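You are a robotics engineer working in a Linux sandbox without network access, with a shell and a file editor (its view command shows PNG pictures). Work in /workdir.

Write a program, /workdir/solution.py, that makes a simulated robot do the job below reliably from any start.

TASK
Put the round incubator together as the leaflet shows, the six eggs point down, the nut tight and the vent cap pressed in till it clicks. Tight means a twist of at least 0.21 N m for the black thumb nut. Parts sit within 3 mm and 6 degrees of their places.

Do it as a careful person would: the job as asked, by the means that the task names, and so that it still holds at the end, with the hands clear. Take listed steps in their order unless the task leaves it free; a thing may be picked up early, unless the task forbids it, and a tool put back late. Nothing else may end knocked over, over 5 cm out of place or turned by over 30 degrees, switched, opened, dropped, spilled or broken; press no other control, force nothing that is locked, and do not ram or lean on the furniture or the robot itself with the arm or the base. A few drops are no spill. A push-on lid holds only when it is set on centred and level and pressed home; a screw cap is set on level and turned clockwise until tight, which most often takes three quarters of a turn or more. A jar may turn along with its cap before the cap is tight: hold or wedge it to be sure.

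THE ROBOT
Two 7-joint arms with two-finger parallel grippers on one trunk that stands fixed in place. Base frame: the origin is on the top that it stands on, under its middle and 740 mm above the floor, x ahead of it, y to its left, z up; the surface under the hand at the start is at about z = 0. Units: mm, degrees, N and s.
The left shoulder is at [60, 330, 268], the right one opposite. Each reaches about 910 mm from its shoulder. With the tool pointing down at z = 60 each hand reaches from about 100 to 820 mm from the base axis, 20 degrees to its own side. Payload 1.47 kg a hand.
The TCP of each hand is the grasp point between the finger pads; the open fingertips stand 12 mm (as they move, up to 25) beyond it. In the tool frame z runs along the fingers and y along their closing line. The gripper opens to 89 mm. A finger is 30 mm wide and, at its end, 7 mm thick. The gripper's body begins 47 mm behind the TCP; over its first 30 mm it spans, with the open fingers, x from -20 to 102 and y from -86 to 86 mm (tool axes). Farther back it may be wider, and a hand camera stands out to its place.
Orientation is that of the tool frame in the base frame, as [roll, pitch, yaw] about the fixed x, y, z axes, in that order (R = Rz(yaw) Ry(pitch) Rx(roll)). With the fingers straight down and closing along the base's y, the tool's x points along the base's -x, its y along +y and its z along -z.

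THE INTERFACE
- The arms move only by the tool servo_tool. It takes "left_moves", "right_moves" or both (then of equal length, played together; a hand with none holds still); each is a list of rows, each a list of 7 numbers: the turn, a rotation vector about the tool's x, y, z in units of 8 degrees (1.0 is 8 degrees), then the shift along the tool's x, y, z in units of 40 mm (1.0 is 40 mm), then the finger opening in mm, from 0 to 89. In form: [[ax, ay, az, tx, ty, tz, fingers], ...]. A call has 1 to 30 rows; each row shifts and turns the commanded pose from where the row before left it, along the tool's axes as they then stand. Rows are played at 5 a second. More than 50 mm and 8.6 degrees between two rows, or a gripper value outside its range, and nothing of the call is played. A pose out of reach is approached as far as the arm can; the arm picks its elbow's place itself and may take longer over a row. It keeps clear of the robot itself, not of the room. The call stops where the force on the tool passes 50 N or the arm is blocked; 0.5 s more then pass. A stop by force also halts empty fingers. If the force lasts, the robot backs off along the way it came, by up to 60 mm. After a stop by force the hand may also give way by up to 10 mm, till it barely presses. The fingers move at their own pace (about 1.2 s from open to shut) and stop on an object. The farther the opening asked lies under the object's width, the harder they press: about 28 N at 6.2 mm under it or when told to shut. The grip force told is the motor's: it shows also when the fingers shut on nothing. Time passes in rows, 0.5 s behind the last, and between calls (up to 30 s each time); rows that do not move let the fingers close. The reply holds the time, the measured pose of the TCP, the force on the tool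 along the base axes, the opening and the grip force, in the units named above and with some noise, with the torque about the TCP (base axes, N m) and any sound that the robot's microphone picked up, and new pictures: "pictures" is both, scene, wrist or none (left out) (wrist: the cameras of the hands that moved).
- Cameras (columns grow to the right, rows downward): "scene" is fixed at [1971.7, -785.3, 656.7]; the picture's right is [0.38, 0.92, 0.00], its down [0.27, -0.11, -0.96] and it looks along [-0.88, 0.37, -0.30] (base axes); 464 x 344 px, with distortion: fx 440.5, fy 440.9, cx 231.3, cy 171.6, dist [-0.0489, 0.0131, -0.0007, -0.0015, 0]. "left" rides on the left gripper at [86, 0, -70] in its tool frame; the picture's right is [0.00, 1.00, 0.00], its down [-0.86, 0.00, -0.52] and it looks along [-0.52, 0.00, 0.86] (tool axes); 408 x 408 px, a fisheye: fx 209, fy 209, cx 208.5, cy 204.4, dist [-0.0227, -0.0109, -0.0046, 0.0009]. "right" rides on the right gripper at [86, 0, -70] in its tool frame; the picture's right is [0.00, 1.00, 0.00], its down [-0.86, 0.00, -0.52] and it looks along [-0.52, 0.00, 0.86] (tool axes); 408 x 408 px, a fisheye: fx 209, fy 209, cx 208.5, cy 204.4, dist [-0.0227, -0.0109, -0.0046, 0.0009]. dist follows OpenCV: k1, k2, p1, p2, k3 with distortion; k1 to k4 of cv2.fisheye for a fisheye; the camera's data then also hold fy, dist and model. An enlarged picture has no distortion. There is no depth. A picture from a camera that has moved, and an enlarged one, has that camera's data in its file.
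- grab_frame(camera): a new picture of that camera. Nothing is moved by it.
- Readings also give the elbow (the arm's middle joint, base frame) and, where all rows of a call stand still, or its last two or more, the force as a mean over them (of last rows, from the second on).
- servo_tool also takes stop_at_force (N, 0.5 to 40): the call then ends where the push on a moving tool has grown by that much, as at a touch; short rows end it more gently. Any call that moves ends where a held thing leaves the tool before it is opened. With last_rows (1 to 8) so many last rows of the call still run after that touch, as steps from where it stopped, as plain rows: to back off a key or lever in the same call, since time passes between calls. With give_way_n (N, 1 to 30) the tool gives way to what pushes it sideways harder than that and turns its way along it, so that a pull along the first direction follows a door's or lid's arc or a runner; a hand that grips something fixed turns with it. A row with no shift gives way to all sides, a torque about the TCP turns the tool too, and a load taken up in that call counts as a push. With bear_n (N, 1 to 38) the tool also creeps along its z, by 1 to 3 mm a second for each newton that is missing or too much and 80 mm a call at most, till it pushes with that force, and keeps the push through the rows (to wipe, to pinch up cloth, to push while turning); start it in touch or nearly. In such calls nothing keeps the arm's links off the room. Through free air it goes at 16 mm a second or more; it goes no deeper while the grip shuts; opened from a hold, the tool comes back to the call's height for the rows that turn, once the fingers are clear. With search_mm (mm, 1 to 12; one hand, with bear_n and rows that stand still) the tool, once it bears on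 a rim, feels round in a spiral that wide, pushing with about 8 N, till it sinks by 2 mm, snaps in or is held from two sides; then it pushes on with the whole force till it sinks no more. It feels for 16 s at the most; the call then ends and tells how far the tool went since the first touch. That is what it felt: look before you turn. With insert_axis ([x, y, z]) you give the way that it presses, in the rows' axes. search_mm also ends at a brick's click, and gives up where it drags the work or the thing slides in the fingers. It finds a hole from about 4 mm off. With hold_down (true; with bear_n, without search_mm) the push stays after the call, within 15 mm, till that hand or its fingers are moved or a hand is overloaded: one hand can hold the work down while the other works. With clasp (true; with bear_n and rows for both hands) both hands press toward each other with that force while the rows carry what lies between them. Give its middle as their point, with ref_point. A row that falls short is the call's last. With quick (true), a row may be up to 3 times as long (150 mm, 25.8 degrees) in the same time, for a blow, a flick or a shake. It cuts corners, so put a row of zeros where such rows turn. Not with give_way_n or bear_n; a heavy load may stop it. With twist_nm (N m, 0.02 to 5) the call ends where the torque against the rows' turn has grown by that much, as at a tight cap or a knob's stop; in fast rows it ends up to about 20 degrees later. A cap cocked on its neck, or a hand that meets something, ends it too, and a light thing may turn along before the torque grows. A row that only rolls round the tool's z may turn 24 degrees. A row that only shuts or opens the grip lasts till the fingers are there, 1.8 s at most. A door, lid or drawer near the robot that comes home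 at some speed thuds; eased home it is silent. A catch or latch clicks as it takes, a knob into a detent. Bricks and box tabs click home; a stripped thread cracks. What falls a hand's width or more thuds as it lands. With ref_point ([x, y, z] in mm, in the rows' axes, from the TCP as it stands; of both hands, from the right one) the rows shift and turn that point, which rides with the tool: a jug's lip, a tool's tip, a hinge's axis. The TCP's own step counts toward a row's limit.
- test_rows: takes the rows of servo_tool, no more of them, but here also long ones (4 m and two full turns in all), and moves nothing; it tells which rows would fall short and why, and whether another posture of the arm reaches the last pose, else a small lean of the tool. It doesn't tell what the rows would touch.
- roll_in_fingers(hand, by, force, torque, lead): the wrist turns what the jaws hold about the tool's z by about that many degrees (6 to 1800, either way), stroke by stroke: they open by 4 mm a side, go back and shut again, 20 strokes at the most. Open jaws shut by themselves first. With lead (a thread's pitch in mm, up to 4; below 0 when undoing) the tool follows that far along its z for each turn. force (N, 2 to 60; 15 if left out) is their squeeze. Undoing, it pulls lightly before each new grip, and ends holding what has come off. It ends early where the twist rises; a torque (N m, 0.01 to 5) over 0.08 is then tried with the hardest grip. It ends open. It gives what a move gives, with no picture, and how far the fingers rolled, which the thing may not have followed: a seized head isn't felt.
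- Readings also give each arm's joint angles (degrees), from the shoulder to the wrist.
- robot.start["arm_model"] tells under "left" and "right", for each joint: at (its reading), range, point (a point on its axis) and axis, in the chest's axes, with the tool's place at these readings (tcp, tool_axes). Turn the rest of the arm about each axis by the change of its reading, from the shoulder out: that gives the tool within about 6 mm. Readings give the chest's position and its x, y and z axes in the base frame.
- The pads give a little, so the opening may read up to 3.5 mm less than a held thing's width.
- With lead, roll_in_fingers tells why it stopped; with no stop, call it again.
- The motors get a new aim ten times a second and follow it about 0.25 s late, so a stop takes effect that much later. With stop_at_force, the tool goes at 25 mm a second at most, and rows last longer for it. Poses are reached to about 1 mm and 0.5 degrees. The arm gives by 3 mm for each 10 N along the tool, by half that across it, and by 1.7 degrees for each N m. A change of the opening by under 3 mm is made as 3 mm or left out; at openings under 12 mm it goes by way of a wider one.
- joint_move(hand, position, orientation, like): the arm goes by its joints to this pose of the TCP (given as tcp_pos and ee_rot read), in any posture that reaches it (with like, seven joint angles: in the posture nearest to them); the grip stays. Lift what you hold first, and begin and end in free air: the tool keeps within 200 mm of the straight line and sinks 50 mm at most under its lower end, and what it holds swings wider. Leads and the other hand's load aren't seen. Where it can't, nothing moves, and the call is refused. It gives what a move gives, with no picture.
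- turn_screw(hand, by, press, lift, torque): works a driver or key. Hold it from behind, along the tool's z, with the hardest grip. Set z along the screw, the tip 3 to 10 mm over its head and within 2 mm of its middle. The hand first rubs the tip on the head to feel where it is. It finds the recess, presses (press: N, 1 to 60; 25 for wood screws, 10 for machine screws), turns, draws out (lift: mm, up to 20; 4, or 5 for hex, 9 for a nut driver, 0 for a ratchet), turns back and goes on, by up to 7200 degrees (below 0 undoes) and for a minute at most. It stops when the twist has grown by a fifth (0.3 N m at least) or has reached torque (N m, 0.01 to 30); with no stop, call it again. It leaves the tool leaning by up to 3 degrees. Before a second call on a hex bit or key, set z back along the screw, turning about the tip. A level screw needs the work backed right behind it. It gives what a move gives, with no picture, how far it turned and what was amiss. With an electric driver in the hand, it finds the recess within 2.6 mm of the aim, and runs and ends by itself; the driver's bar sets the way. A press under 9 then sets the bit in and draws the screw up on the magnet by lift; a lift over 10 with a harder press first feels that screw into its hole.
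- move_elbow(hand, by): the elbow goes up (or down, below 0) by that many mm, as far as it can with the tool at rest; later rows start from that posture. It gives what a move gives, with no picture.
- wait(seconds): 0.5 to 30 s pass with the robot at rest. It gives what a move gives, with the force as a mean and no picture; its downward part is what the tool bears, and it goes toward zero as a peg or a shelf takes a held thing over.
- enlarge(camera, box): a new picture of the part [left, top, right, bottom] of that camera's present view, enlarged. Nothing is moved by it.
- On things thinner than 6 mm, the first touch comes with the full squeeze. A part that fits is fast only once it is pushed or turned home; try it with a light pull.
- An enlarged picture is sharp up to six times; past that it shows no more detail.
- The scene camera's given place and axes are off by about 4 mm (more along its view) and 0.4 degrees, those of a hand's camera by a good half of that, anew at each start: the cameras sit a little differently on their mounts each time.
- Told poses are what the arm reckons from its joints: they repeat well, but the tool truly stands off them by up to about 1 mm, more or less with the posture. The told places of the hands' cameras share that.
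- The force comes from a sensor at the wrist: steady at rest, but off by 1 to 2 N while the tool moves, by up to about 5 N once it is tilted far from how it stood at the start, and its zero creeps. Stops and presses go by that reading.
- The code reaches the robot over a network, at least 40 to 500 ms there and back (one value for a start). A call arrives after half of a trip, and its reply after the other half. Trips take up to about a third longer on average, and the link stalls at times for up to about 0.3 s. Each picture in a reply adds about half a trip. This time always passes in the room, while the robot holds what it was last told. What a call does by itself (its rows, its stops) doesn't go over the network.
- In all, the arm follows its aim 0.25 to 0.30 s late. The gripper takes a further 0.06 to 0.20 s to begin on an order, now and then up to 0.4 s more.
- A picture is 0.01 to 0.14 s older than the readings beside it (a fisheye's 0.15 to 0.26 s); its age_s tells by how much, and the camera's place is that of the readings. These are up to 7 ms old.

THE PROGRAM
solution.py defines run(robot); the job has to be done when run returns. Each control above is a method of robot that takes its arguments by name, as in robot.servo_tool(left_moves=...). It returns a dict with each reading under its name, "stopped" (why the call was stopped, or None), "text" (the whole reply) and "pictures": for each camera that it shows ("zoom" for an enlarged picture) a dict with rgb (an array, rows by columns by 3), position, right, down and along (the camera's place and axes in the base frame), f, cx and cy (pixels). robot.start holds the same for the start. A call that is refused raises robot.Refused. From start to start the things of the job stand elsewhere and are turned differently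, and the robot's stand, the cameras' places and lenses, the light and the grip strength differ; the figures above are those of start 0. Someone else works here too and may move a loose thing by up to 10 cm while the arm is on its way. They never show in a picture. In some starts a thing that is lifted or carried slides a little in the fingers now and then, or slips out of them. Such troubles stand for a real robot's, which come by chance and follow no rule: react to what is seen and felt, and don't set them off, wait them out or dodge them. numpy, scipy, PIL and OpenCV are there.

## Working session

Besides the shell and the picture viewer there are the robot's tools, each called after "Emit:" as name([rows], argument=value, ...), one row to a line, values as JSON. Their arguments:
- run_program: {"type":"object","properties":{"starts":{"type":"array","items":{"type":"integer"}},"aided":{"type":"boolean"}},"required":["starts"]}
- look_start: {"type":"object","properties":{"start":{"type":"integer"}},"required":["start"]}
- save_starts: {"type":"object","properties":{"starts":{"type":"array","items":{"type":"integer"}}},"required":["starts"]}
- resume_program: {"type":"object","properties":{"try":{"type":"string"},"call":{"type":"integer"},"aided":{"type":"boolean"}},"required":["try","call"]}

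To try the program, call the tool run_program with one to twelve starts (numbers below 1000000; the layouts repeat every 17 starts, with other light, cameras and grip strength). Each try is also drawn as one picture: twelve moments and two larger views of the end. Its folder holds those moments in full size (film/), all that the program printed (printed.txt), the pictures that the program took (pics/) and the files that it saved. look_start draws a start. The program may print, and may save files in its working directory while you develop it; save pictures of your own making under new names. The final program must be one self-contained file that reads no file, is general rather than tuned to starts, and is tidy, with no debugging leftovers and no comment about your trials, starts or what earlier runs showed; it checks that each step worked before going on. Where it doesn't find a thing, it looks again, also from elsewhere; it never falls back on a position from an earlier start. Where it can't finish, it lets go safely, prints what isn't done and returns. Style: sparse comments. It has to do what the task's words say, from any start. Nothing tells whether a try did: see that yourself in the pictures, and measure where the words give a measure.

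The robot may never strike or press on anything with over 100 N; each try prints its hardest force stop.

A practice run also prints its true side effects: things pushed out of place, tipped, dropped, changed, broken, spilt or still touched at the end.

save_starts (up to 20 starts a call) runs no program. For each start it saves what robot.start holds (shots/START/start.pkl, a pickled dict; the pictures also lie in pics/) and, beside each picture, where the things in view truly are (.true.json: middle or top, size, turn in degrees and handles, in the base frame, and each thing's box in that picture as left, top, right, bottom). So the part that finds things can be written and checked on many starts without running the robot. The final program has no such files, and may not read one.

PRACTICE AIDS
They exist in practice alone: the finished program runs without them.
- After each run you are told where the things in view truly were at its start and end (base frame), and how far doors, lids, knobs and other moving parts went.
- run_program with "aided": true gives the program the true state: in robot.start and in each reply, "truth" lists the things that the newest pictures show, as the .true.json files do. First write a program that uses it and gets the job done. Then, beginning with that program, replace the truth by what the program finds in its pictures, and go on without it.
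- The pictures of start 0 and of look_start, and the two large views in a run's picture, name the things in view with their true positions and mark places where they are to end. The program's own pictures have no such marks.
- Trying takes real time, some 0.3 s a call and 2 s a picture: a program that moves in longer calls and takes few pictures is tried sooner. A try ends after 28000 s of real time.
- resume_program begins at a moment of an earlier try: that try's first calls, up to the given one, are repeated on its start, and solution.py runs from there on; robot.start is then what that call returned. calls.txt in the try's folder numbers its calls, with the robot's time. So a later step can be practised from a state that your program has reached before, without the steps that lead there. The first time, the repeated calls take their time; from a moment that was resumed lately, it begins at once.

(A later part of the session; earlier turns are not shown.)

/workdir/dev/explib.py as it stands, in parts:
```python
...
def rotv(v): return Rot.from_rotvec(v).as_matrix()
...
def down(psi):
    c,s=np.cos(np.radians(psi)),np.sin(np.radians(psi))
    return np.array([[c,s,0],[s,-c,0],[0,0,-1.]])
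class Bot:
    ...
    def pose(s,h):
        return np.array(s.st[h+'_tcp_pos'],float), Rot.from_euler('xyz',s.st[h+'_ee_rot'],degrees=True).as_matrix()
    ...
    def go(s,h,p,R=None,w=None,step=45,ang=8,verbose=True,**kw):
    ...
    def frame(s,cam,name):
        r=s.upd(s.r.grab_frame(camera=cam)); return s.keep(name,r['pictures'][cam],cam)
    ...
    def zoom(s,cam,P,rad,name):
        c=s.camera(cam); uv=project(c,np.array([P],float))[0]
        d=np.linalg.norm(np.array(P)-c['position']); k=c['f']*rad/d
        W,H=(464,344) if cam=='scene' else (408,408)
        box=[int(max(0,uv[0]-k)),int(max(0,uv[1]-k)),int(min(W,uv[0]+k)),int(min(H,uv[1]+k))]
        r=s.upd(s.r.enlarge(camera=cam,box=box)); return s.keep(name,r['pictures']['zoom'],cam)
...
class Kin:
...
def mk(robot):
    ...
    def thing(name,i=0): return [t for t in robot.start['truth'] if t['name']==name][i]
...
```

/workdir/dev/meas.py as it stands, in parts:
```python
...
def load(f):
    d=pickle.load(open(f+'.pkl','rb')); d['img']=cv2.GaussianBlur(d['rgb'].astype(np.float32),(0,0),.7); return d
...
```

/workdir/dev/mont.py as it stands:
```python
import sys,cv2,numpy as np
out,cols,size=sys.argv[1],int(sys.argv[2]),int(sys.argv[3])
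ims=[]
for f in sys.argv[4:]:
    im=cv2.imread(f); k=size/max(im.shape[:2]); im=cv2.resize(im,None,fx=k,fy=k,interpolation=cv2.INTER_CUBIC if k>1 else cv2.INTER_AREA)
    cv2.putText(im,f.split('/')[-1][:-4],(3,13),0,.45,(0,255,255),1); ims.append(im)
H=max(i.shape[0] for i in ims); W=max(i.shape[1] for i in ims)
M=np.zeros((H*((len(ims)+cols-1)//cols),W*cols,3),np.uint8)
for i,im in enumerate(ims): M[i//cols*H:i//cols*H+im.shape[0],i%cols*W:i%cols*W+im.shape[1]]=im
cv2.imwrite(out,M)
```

Emit:
run_program(starts=[1,6,11], aided=true)

```text
start 1: the program ran to its end; ended at 30 s after 20 calls; force stops 0; side effects: none; picture: runs/013_start1/film.png
truly, at the start (base frame, mm): round incubator base middle [474.0, 48.0, 46.0], turned 180.0 degrees; water pot middle [687.0, 176.0, 13.0], turned -77.0 degrees; water pot middle [605.0, -39.0, 13.0], turned -179.0 degrees; water pot middle [618.0, 110.0, 13.0], turned 161.0 degrees; egg carousel middle [796.0, -38.0, 17.0], turned 121.0 degrees; hatching egg middle [648.0, -46.0, 21.0], turned -64.0 degrees; hatching egg middle [97.0, 103.0, 27.0], turned 49.0 degrees; hatching egg middle [151.0, 216.0, 27.0], turned 109.0 degrees; hatching egg middle [311.0, 156.0, 32.0], turned 176.0 degrees; hatching egg middle [415.0, 266.0, 27.0], turned -23.0 degrees; hatching egg middle [297.0, 225.0, 27.0], turned -80.0 degrees; clear dome middle [277.0, -36.0, 48.0], turned -150.0 degrees; black thumb nut middle [713.0, 355.0, 9.0], turned 148.0 degrees; vent cap middle [810.0, 127.0, 13.0], turned 0.0 degrees; hatching egg holder middle [242.0, 132.0, 13.0], turned 174.0 degrees
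truly, at the end (base frame, mm): round incubator base middle [474.0, 48.0, 46.0], turned 180.0 degrees; water pot middle [687.0, 176.0, 13.0], turned -77.0 degrees; water pot middle [605.0, -39.0, 13.0], turned -179.0 degrees; water pot middle [618.0, 110.0, 13.0], turned 161.0 degrees; egg carousel middle [796.0, -38.0, 17.0], turned 121.0 degrees; hatching egg middle [648.0, -46.0, 21.0], turned -64.0 degrees; hatching egg middle [97.0, 103.0, 27.0], turned 49.0 degrees; hatching egg middle [151.0, 216.0, 27.0], turned 109.0 degrees; hatching egg middle [311.0, 156.0, 32.0], turned 176.0 degrees; hatching egg middle [415.0, 266.0, 27.0], turned -23.0 degrees; hatching egg middle [297.0, 225.0, 27.0], turned -80.0 degrees; clear dome middle [277.0, -36.0, 48.0], turned -150.0 degrees; black thumb nut middle [713.0, 355.0, 9.0], turned 148.0 degrees; vent cap middle [810.0, 127.0, 13.0], turned 0.0 degrees
0.0 []
jm [370.0, -443.0, 400.1] [-18.0, -26.7, -1.5, 114.0, -0.6, 92.6, 0.5] 4.1 None
jm [369.9, 443.5, 400.0] [-18.8, -26.7, -1.1, 114.0, -0.2, 92.6, 0.4] 8.1 None
jm [700.1, 329.2, 400.1] [0.0, 9.8, 0.1, 88.2, -0.1, 52.2, 0.1] 9.9 None
9.9 []
jm [614.0, 9.0, 400.0] [28.5, 9.8, 1.8, 88.4, -0.4, 52.0, 0.5] 12.1 None
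12.1 [([797.0, -259.0, 147.0], 135.0, 5, [420.0, 193.0, 265.0])]
jm [318.0, 23.5, 399.8] [49.3, -22.0, 0.4, 113.2, 0.2, 78.8, -0.1] 15.0 None
15.0 []
jm [385.4, 387.3, 400.4] [-9.8, -43.8, -0.2, 131.6, 0.0, 72.1, 0.1] 17.6 None
17.6 []
jm [699.7, -330.2, 400.0] [-0.6, 9.5, 0.7, 88.9, -0.3, 51.5, 0.1] 20.8 None
20.8 [([797.0, -259.0, 147.0], 135.0, 5, [420.0, 193.0, 265.0])]
jm [613.6, -9.9, 400.1] [28.2, 9.5, 2.0, 88.7, -0.6, 51.9, 0.4] 22.8 None
22.8 [([797.0, -259.0, 147.0], 135.0, 5, [420.0, 193.0, 265.0])]
jm [317.7, -23.9, 399.5] [47.9, -21.9, 1.6, 113.1, 0.6, 79.0, -0.8] 25.7 None
25.7 []
jm [385.4, -387.7, 400.1] [-9.5, -43.8, -0.5, 131.7, -0.1, 72.0, 0.1] 28.5 None
28.5 []
28.5 []

start 6: the program ran to its end; ended at 27 s after 21 calls; force stops 0; side effects: none; picture: runs/013_start6/film.png
truly, at the start (base frame, mm): round incubator base middle [435.0, 85.0, 46.0], turned -172.0 degrees; water pot middle [595.0, 241.0, 13.0], turned 170.0 degrees; water pot middle [502.0, -127.0, 13.0], turned 63.0 degrees; water pot middle [898.0, 190.0, 13.0], turned -161.0 degrees; egg carousel middle [654.0, -11.0, 17.0], turned 179.0 degrees; hatching egg middle [412.0, -94.0, 27.0], turned 115.0 degrees; hatching egg middle [171.0, 58.0, 31.0], turned 179.0 degrees; hatching egg middle [350.0, 323.0, 27.0], turned -56.0 degrees; hatching egg middle [238.0, 123.0, 31.0], turned 179.0 degrees; hatching egg middle [177.0, 303.0, 27.0], turned -39.0 degrees; hatching egg middle [256.0, 319.0, 27.0], turned -48.0 degrees; clear dome middle [210.0, -90.0, 48.0], turned -180.0 degrees; black thumb nut middle [781.0, 136.0, 9.0], turned -108.0 degrees; vent cap middle [669.0, 275.0, 13.0], turned 100.0 degrees; hatching egg holder middle [172.0,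 91.0, 13.0], turned 179.0 degrees
truly, at the end (base frame, mm): round incubator base middle [435.0, 85.0, 46.0], turned -172.0 degrees; water pot middle [595.0, 241.0, 13.0], turned 170.0 degrees; water pot middle [502.0, -127.0, 13.0], turned 63.0 degrees; water pot middle [898.0, 190.0, 13.0], turned -161.0 degrees; egg carousel middle [654.0, -11.0, 17.0], turned 179.0 degrees; hatching egg middle [412.0, -94.0, 27.0], turned 115.0 degrees; hatching egg middle [171.0, 58.0, 31.0], turned 179.0 degrees; hatching egg middle [350.0, 323.0, 27.0], turned -56.0 degrees; hatching egg middle [238.0, 123.0, 31.0], turned 179.0 degrees; hatching egg middle [177.0, 303.0, 27.0], turned -39.0 degrees; hatching egg middle [256.0, 319.0, 27.0], turned -48.0 degrees; clear dome middle [210.0, -90.0, 48.0], turned -180.0 degrees; black thumb nut middle [781.0, 136.0, 9.0], turned -108.0 degrees; vent cap middle [669.0, 275.0, 13.0], turned 100.0 degrees
0.0 []
go left [385.  257.8 340. ] err [-0.1  0.1  0.2] [0. 0. 0.] q [47.7, -32.4, -25.8, 124.7, -13.5, 85.2, -153.2] elb [-2.1, 432.0, 540.9] F [0.3, -0.2, 0.1] w 88.9 0.1 t 1.1 None
jm [369.5, -443.4, 399.7] [-18.0, -26.8, -1.6, 114.2, -0.5, 92.6, 0.7] 4.7 None
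jm [370.1, 442.8, 400.6] [-19.5, -26.7, -0.4, 114.0, -0.1, 92.6, 0.3] 8.6 None
jm [700.2, 329.5, 399.5] [-0.7, 9.7, 0.9, 88.6, -0.5, 51.8, 0.3] 10.2 None
10.2 []
jm [615.1, 11.4, 399.9] [28.6, 9.7, 1.4, 88.6, -0.3, 51.8, 0.2] 12.7 None
12.7 [([857.0, 8.0, 149.0], 46.0, 9, [420.0, 193.0, 265.0])]
jm [317.3, 25.4, 400.3] [48.3, -22.7, 1.2, 113.7, 0.5, 78.5, -0.5] 14.4 None
14.4 []
jm [385.1, 386.9, 400.1] [-9.7, -43.7, -0.1, 131.6, -0.3, 72.3, 0.4] 17.5 None
17.5 []
jm [700.2, -330.0, 398.9] [-0.7, 9.7, 0.7, 88.5, -0.2, 51.9, 0.3] 19.4 None
19.4 []
jm [615.2, -10.6, 399.6] [28.3, 9.8, 1.9, 88.3, -0.6, 52.1, 0.5] 21.8 None
21.8 [([857.0, 8.0, 149.0], 46.0, 9, [420.0, 193.0, 265.0])]
jm [317.5, -24.0, 399.8] [48.2, -22.3, 1.2, 113.4, 0.8, 78.6, -0.8] 23.7 None
23.7 []
jm [385.5, -386.8, 400.4] [-9.6, -43.9, -0.1, 131.7, -0.4, 72.0, 0.5] 26.7 None
26.7 []
26.7 []

start 11: the program ran to its end; ended at 35 s after 22 calls; force stops 0; side effects: none; picture: runs/013_start11/film.png
truly, at the start (base frame, mm): round incubator base middle [480.0, 100.0, 46.0], turned -92.0 degrees; water pot middle [631.0, 203.0, 13.0], turned 6.0 degrees; water pot middle [831.0, 216.0, 13.0], turned -22.0 degrees; water pot middle [904.0, 186.0, 13.0], turned -32.0 degrees; egg carousel middle [704.0, 8.0, 17.0], turned -179.0 degrees; hatching egg middle [311.0, 67.0, 31.0], turned -180.0 degrees; hatching egg middle [180.0, 215.0, 27.0], turned -109.0 degrees; hatching egg middle [179.0, 67.0, 31.0], turned -180.0 degrees; hatching egg middle [302.0, 290.0, 27.0], turned -85.0 degrees; hatching egg middle [486.0, -60.0, 27.0], turned -29.0 degrees; hatching egg middle [92.0, 207.0, 27.0], turned -53.0 degrees; clear dome middle [233.0, -80.0, 48.0], turned -180.0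 degrees; black thumb nut middle [677.0, 273.0, 9.0], turned -83.0 degrees; vent cap middle [866.0, 22.0, 13.0], turned -37.0 degrees; hatching egg holder middle [245.0, 100.0, 13.0], turned -180.0 degrees
truly, at the end (base frame, mm): round incubator base middle [480.0, 100.0, 46.0], turned -92.0 degrees; water pot middle [631.0, 203.0, 13.0], turned 6.0 degrees; water pot middle [831.0, 216.0, 13.0], turned -22.0 degrees; water pot middle [904.0, 186.0, 13.0], turned -32.0 degrees; egg carousel middle [704.0, 8.0, 17.0], turned -179.0 degrees; hatching egg middle [311.0, 67.0, 31.0], turned -180.0 degrees; hatching egg middle [180.0, 215.0, 27.0], turned -109.0 degrees; hatching egg middle [179.0, 67.0, 31.0], turned -180.0 degrees; hatching egg middle [302.0, 290.0, 27.0], turned -85.0 degrees; hatching egg middle [486.0, -60.0, 27.0], turned -29.0 degrees; hatching egg middle [92.0, 207.0, 27.0], turned -53.0 degrees; clear dome middle [233.0, -80.0, 48.0], turned -180.0 degrees; black thumb nut middle [677.0, 273.0, 9.0], turned -83.0 degrees; vent cap middle [866.0, 22.0, 13.0], turned -37.0 degrees
0.0 []
go left [389.5 250.8 340. ] err [-0.1 -0.1  0.3] [ 0.1 -0.   0. ] q [45.1, -30.3, -23.6, 124.0, -11.7, 84.3, -154.4] elb [0.1, 420.2, 545.0] F [0.1, 0.0, 0.0] w 88.8 0.0 t 1.5 None
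go right [386.5 -63.3 340. ] err [-0.3 -0.2 -0.7] [0. 0. 0.] q [34.6, -11.1, 4.2, 110.5, 0.7, 80.7, -141.5] elb [52.9, -329.9, 566.1] F [0.0, -0.2, 0.0] w 88.8 0.1 t 2.6 None
jm [370.3, -442.9, 399.8] [-18.9, -26.7, -0.7, 114.0, -0.4, 92.6, 0.5] 6.5 None
jm [370.2, 443.0, 399.8] [-17.6, -26.8, -1.8, 114.1, -0.7, 92.5, 0.7] 10.6 None
jm [700.2, 329.9, 399.5] [-0.6, 9.6, 0.7, 88.7, -0.3, 51.6, 0.3] 13.3 None
13.3 []
jm [614.6, 11.3, 400.1] [28.1, 9.6, 2.0, 88.5, -0.7, 51.9, 0.6] 16.3 None
16.3 []
jm [317.0, 25.3, 400.1] [48.1, -22.7, 1.4, 113.9, 0.6, 78.4, -0.8] 18.6 None
18.6 []
jm [385.5, 386.6, 400.3] [-9.5, -43.7, -0.1, 131.5, -0.3, 72.3, 0.3] 22.2 None
22.2 []
jm [700.5, -329.8, 399.7] [0.1, 9.8, -0.1, 88.3, 0.2, 52.0, 0.0] 24.6 None
24.6 [([803.0, -343.0, 130.0], -6.0, 73, [420.0, 193.0, 265.0])]
jm [614.5, -11.1, 400.1] [29.2, 9.5, 0.9, 88.7, -0.5, 51.7, 0.3] 27.6 None
27.6 []
jm [317.9, -23.7, 399.9] [48.0, -21.9, 1.4, 113.1, 0.8, 79.0, -0.7] 30.6 None
30.6 []
jm [385.3, -387.7, 400.0] [-9.7, -43.9, -0.2, 131.8, -0.3, 72.0, 0.4] 33.4 None
33.4 []
33.4 []
```

```bash
cd /workdir; for r in runs/013* runs/014* runs/015*; do F="$F $r/s0.png $r/s1.png $r/left0.png $r/left1.png $r/right0.png $r/right1.png"; done; python3 dev/mont.py /tmp/a.png 6 330 $F
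```

```text
[ WARN:0@0.123] global loadsave.cpp:275 findDecoder imread_('runs/014*/s0.png'): can't open/read file: check file path/integrity
Traceback (most recent call last):
  File "/workdir/dev/mont.py", line 5, in <module>
    im=cv2.imread(f); k=size/max(im.shape[:2]); im=cv2.resize(im,None,fx=k,fy=k,interpolation=cv2.INTER_CUBIC if k>1 else cv2.INTER_AREA)
                                 ^^^^^^^^
AttributeError: 'NoneType' object has no attribute 'shape'
```

View /tmp/a.png

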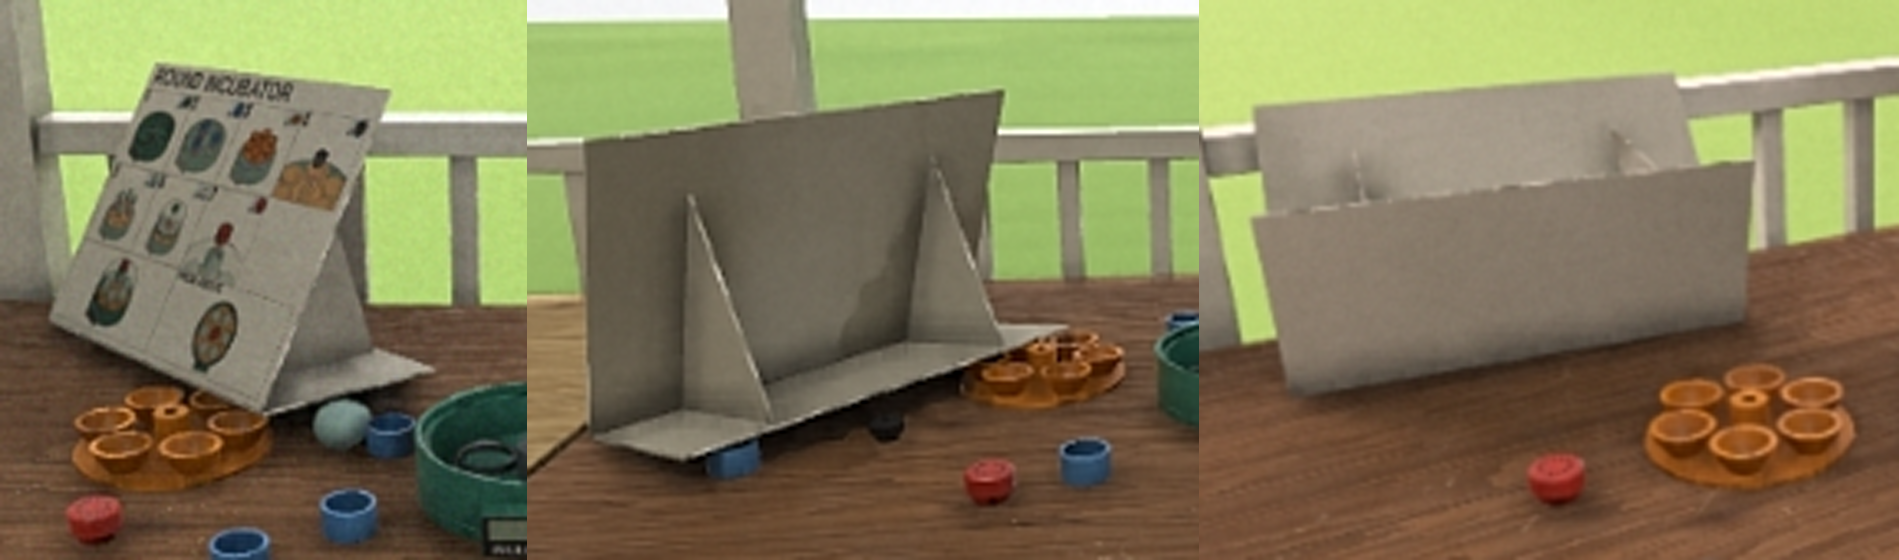

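```bash
cd /workdir; F=; for r in runs/013_start1 runs/013_start6 runs/013_start11; do F="$F $r/s1.png $r/left0.png $r/left1.png $r/right0.png $r/right1.png"; done; python3 dev/mont.py /tmp/a.png 5 390 $F; ls -la --time-style=full-iso runs/013_start*/s?.png
```

```text
-rw-r--r-- 1 agent agent 271811 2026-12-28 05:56:17.591810681 +0000 runs/013_start1/s0.png
-rw-r--r-- 1 agent agent 268881 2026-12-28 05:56:44.218105634 +0000 runs/013_start1/s1.png
-rw-r--r-- 1 agent agent 268254 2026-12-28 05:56:17.606104512 +0000 runs/013_start11/s0.png
-rw-r--r-- 1 agent agent 265241 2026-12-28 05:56:46.254105720 +0000 runs/013_start11/s1.png
-rw-r--r-- 1 agent agent 262616 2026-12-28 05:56:17.434104505 +0000 runs/013_start6/s0.png
-rw-r--r-- 1 agent agent 261392 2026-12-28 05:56:41.810105533 +0000 runs/013_start6/s1.png
```

View /tmp/a.png

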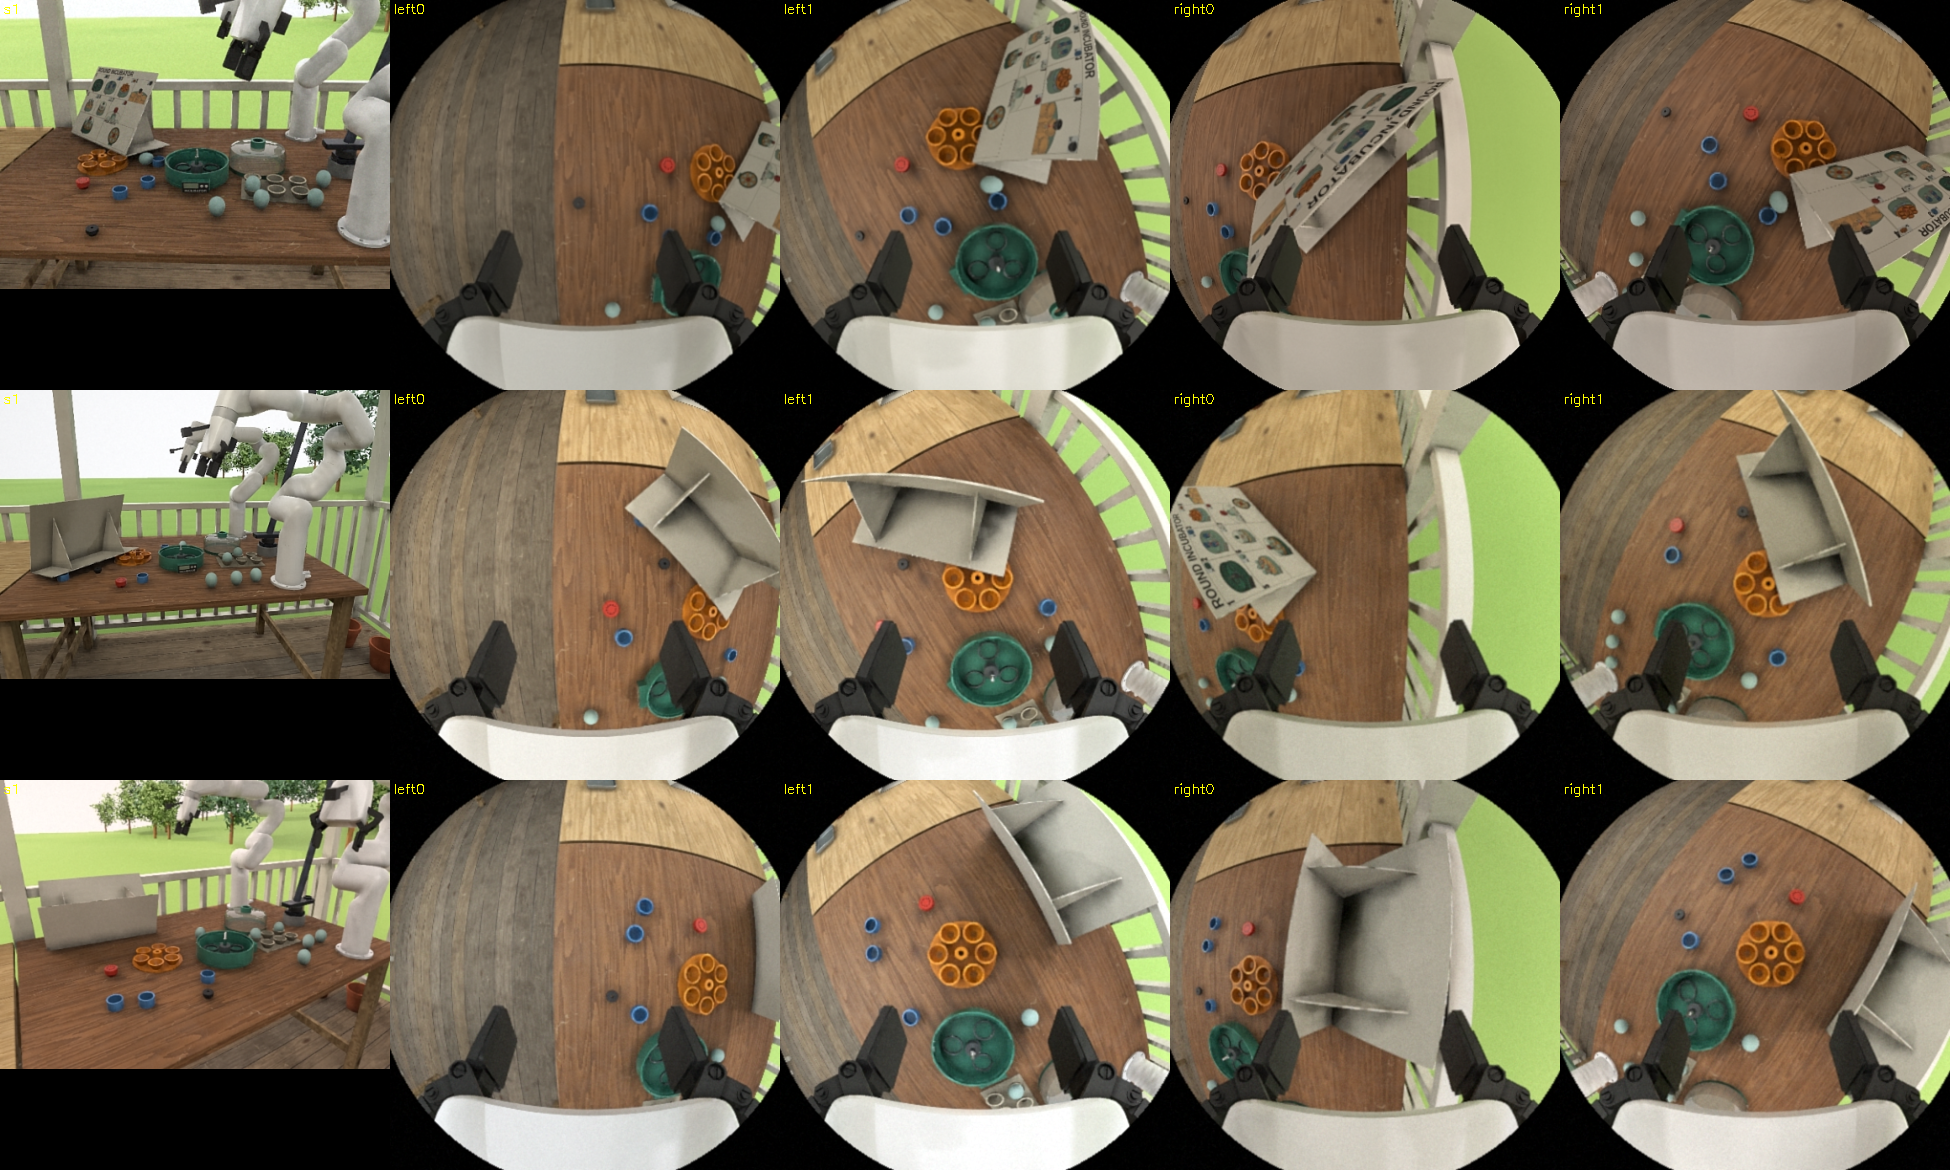

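Emit:
save_starts(starts=[18,23,28,35,40,45,21,26,33,29,52,57])

```text
shots/18: start.pkl, pics/000_scene.true.json, pics/000_right.true.json, pics/000_left.true.json
shots/23: start.pkl, pics/000_scene.true.json, pics/000_right.true.json, pics/000_left.true.json
shots/28: start.pkl, pics/000_scene.true.json, pics/000_right.true.json, pics/000_left.true.json
shots/35: start.pkl, pics/000_scene.true.json, pics/000_right.true.json, pics/000_left.true.json
shots/40: start.pkl, pics/000_scene.true.json, pics/000_right.true.json, pics/000_left.true.json
shots/45: start.pkl, pics/000_scene.true.json, pics/000_right.true.json, pics/000_left.true.json
shots/21: start.pkl, pics/000_scene.true.json, pics/000_right.true.json, pics/000_left.true.json
shots/26: start.pkl, pics/000_scene.true.json, pics/000_right.true.json, pics/000_left.true.json
shots/33: start.pkl, pics/000_scene.true.json, pics/000_right.true.json, pics/000_left.true.json
shots/29: start.pkl, pics/000_scene.true.json, pics/000_right.true.json, pics/000_left.true.json
shots/52: start.pkl, pics/000_scene.true.json, pics/000_right.true.json, pics/000_left.true.json
shots/57: start.pkl, pics/000_scene.true.json, pics/000_right.true.json, pics/000_left.true.json
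```

```bash
cd /workdir; python3 dev/mont.py /tmp/a.png 4 464 $(for i in 18 23 28 21 35 40 45 26 52 57 33 29; do echo shots/$i/pics/000_scene.png; done); python3 - <<'EOF'
import pickle
for s in (1,18,35,52,6,23,40,57,11,28,45,4,21,16,33,12,29):
    d=pickle.load(open(f'/workdir/shots/{s}/start.pkl','rb')); print(s,d['left_tcp_pos'],d['right_tcp_pos'],d['pictures']['scene']['position'].round())
EOF
```

```text
1 [374.0, 272.8, 343.0] [462.6, -8.2, 342.8] [ 440. 1058.  510.]
18 [517.7, 394.0, 271.2] [462.0, -16.5, 251.9] [ 535. 1072.  472.]
35 [499.0, 426.7, 273.7] [462.7, -7.0, 341.8] [1468.    4.  610.]
52 [442.1, 463.8, 256.5] [462.6, -10.9, 355.9] [ 511. 1114.  364.]
6 [385.0, 257.8, 309.8] [387.9, -56.6, 356.3] [ 520. 1141.  411.]
23 [436.3, 308.8, 257.7] [460.3, -48.5, 255.3] [905. 984. 566.]
40 [420.1, 328.9, 281.3] [460.9, -44.1, 351.0] [ 914. 1042.  368.]
57 [382.9, 339.1, 317.6] [460.3, -47.7, 252.6] [ 438. 1115.  511.]
11 [389.5, 250.8, 321.6] [386.5, -63.3, 315.5] [1046.  795.  443.]
28 [363.6, 286.7, 359.9] [389.3, -40.7, 304.2] [727. 946. 444.]
45 [414.2, 346.2, 309.5] [390.3, -33.1, 332.5] [1441.  959.  441.]
4 [381.7, 333.7, 344.8] [386.9, -60.7, 291.6] [1360.  214.  424.]
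21 [333.8, 320.2, 349.8] [462.9, -23.8, 349.4] [1206.  698.  380.]
16 [462.3, -18.4, 295.8] [373.6, -505.2, 256.0] [  694. -1036.   480.]
33 [387.7, -55.4, 300.3] [365.3, -385.6, 351.9] [ 770. -983.  519.]
12 [417.0, 200.5, 283.9] [449.2, -109.3, 330.1] [1326.  564.  398.]
29 [408.5, 216.3, 287.9] [434.4, -159.3, 285.1] [1297.  573.  468.]
```

View /tmp/a.png

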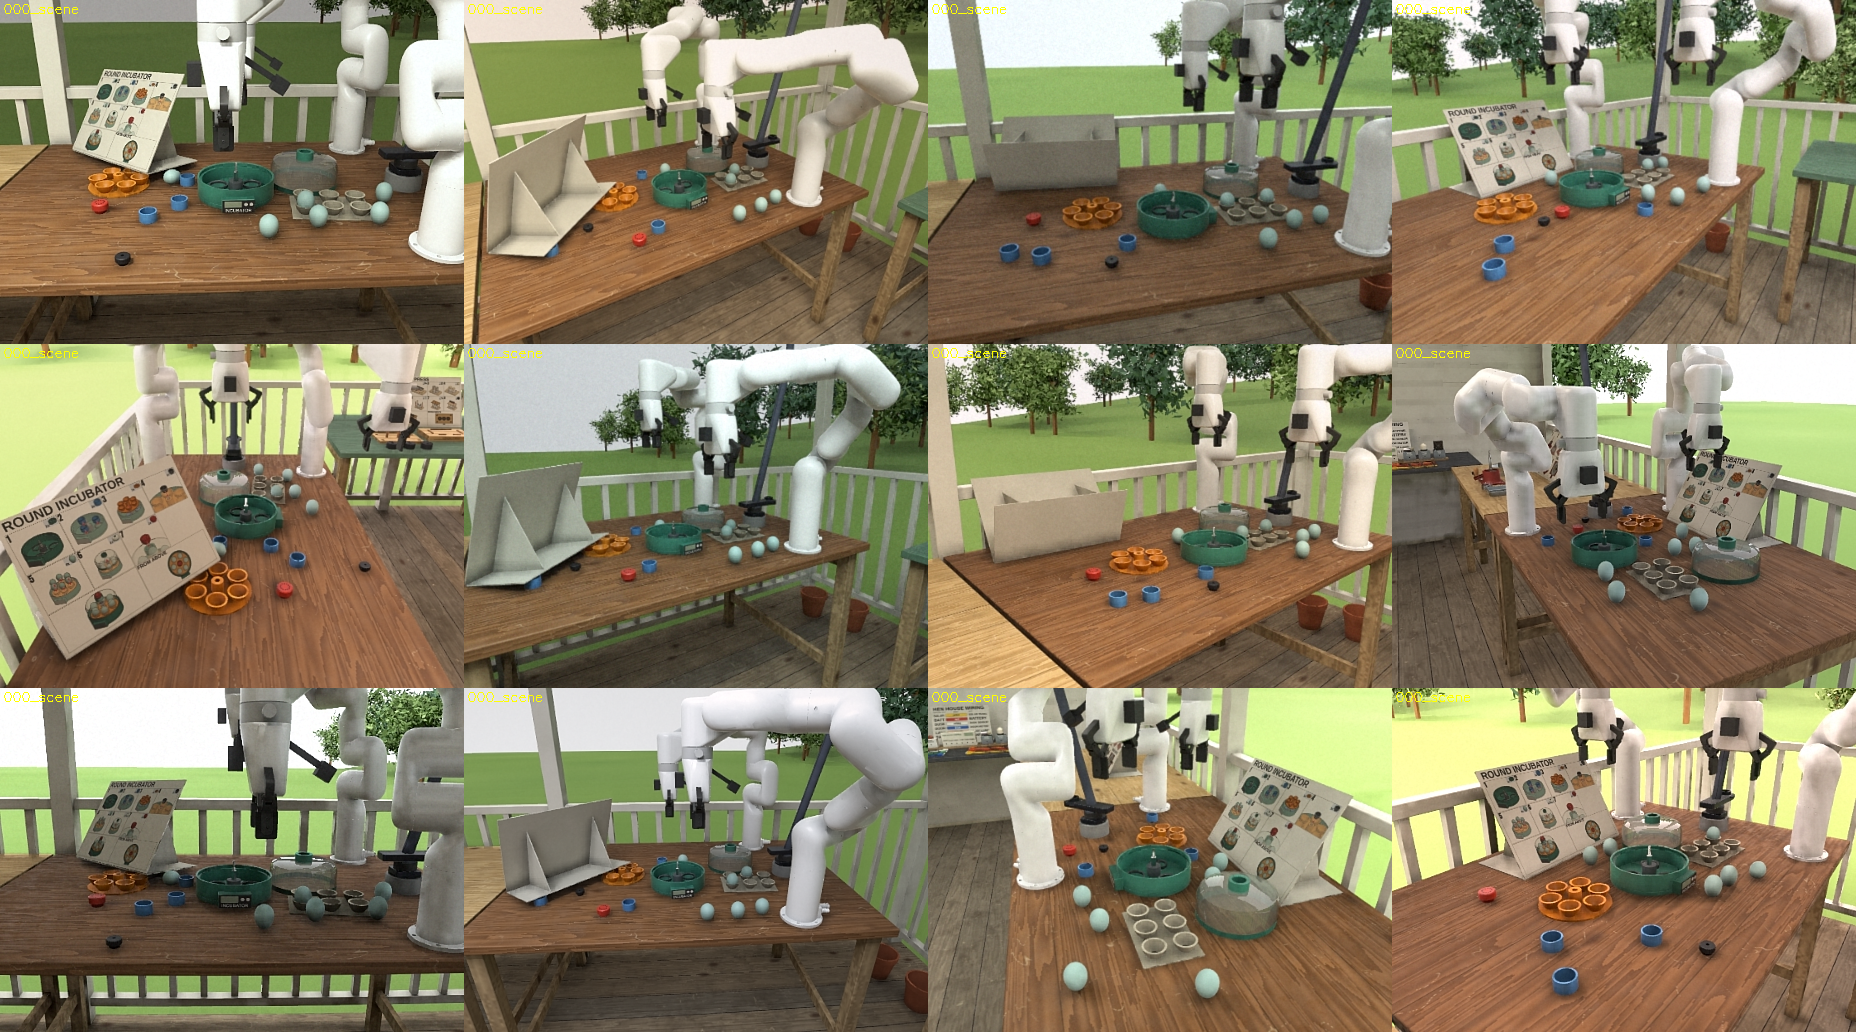

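```bash
cd /workdir; cat > dev/e10.py <<'EOF'
def run(robot):
    import io,contextlib
    with contextlib.redirect_stdout(io.StringIO()): run2(robot)
def run2(robot):
    b=mk(robot)
    pickle.dump(dict(robot.start),open('start.pkl','wb'))
    def tilt(psi,a): return down(psi)@rotv([0,np.radians(a),0])
    def jm(h,az,r,a=0,z=400):
        sg=1 if h=='left' else -1; az*=-sg
        p=np.array([60+r*np.cos(np.radians(az)),330*sg+r*np.sin(np.radians(az)),z]); b.jm(h,p,tilt(az,a))
    for h in('left','right'):
        p,R=b.pose(h)
        if p[2]<380: b.go(h,[p[0],p[1],400])
    try: jm('right',-15,330); jm('left',-15,330)
    except robot.Refused: jm('left',-15,330); jm('right',-15,330)
    b.frame('scene','sv_scene')
    B=b.thing('round incubator base'); y=np.radians(B['yaw']-90); c=np.array(B['centre'][:2])-8*np.array([np.cos(y),np.sin(y)])
    for h in('left','right'):
        for i,v in enumerate([(0,420,25),(0,640,35),(25,660,35),(35,520,15),(50,400,0),(62,290,0),(20,300,0)]):
            jm(h,*v); b.frame(h,f'sv_{h}{i}')
        az=b.az(h,c)
        for i,d in enumerate((-100,0,100)):
            R=down(az+d); p=np.r_[c,190]-R[:,0]*45
            if i==0: b.jm(h,p+[0,0,170],R)
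            b.go(h,p,R); b.frame(h,f'calf_{h}{i}'); b.zoom(h,[*c,40],120,f'cal_{h}{i}')
        b.go(h,p+[0,0,170])
        jm(h,-15,330); b.frame(h,f'sv_{h}7')
EOF
cat dev/explib.py dev/e10.py > solution.py
```

```text
(no output)
```

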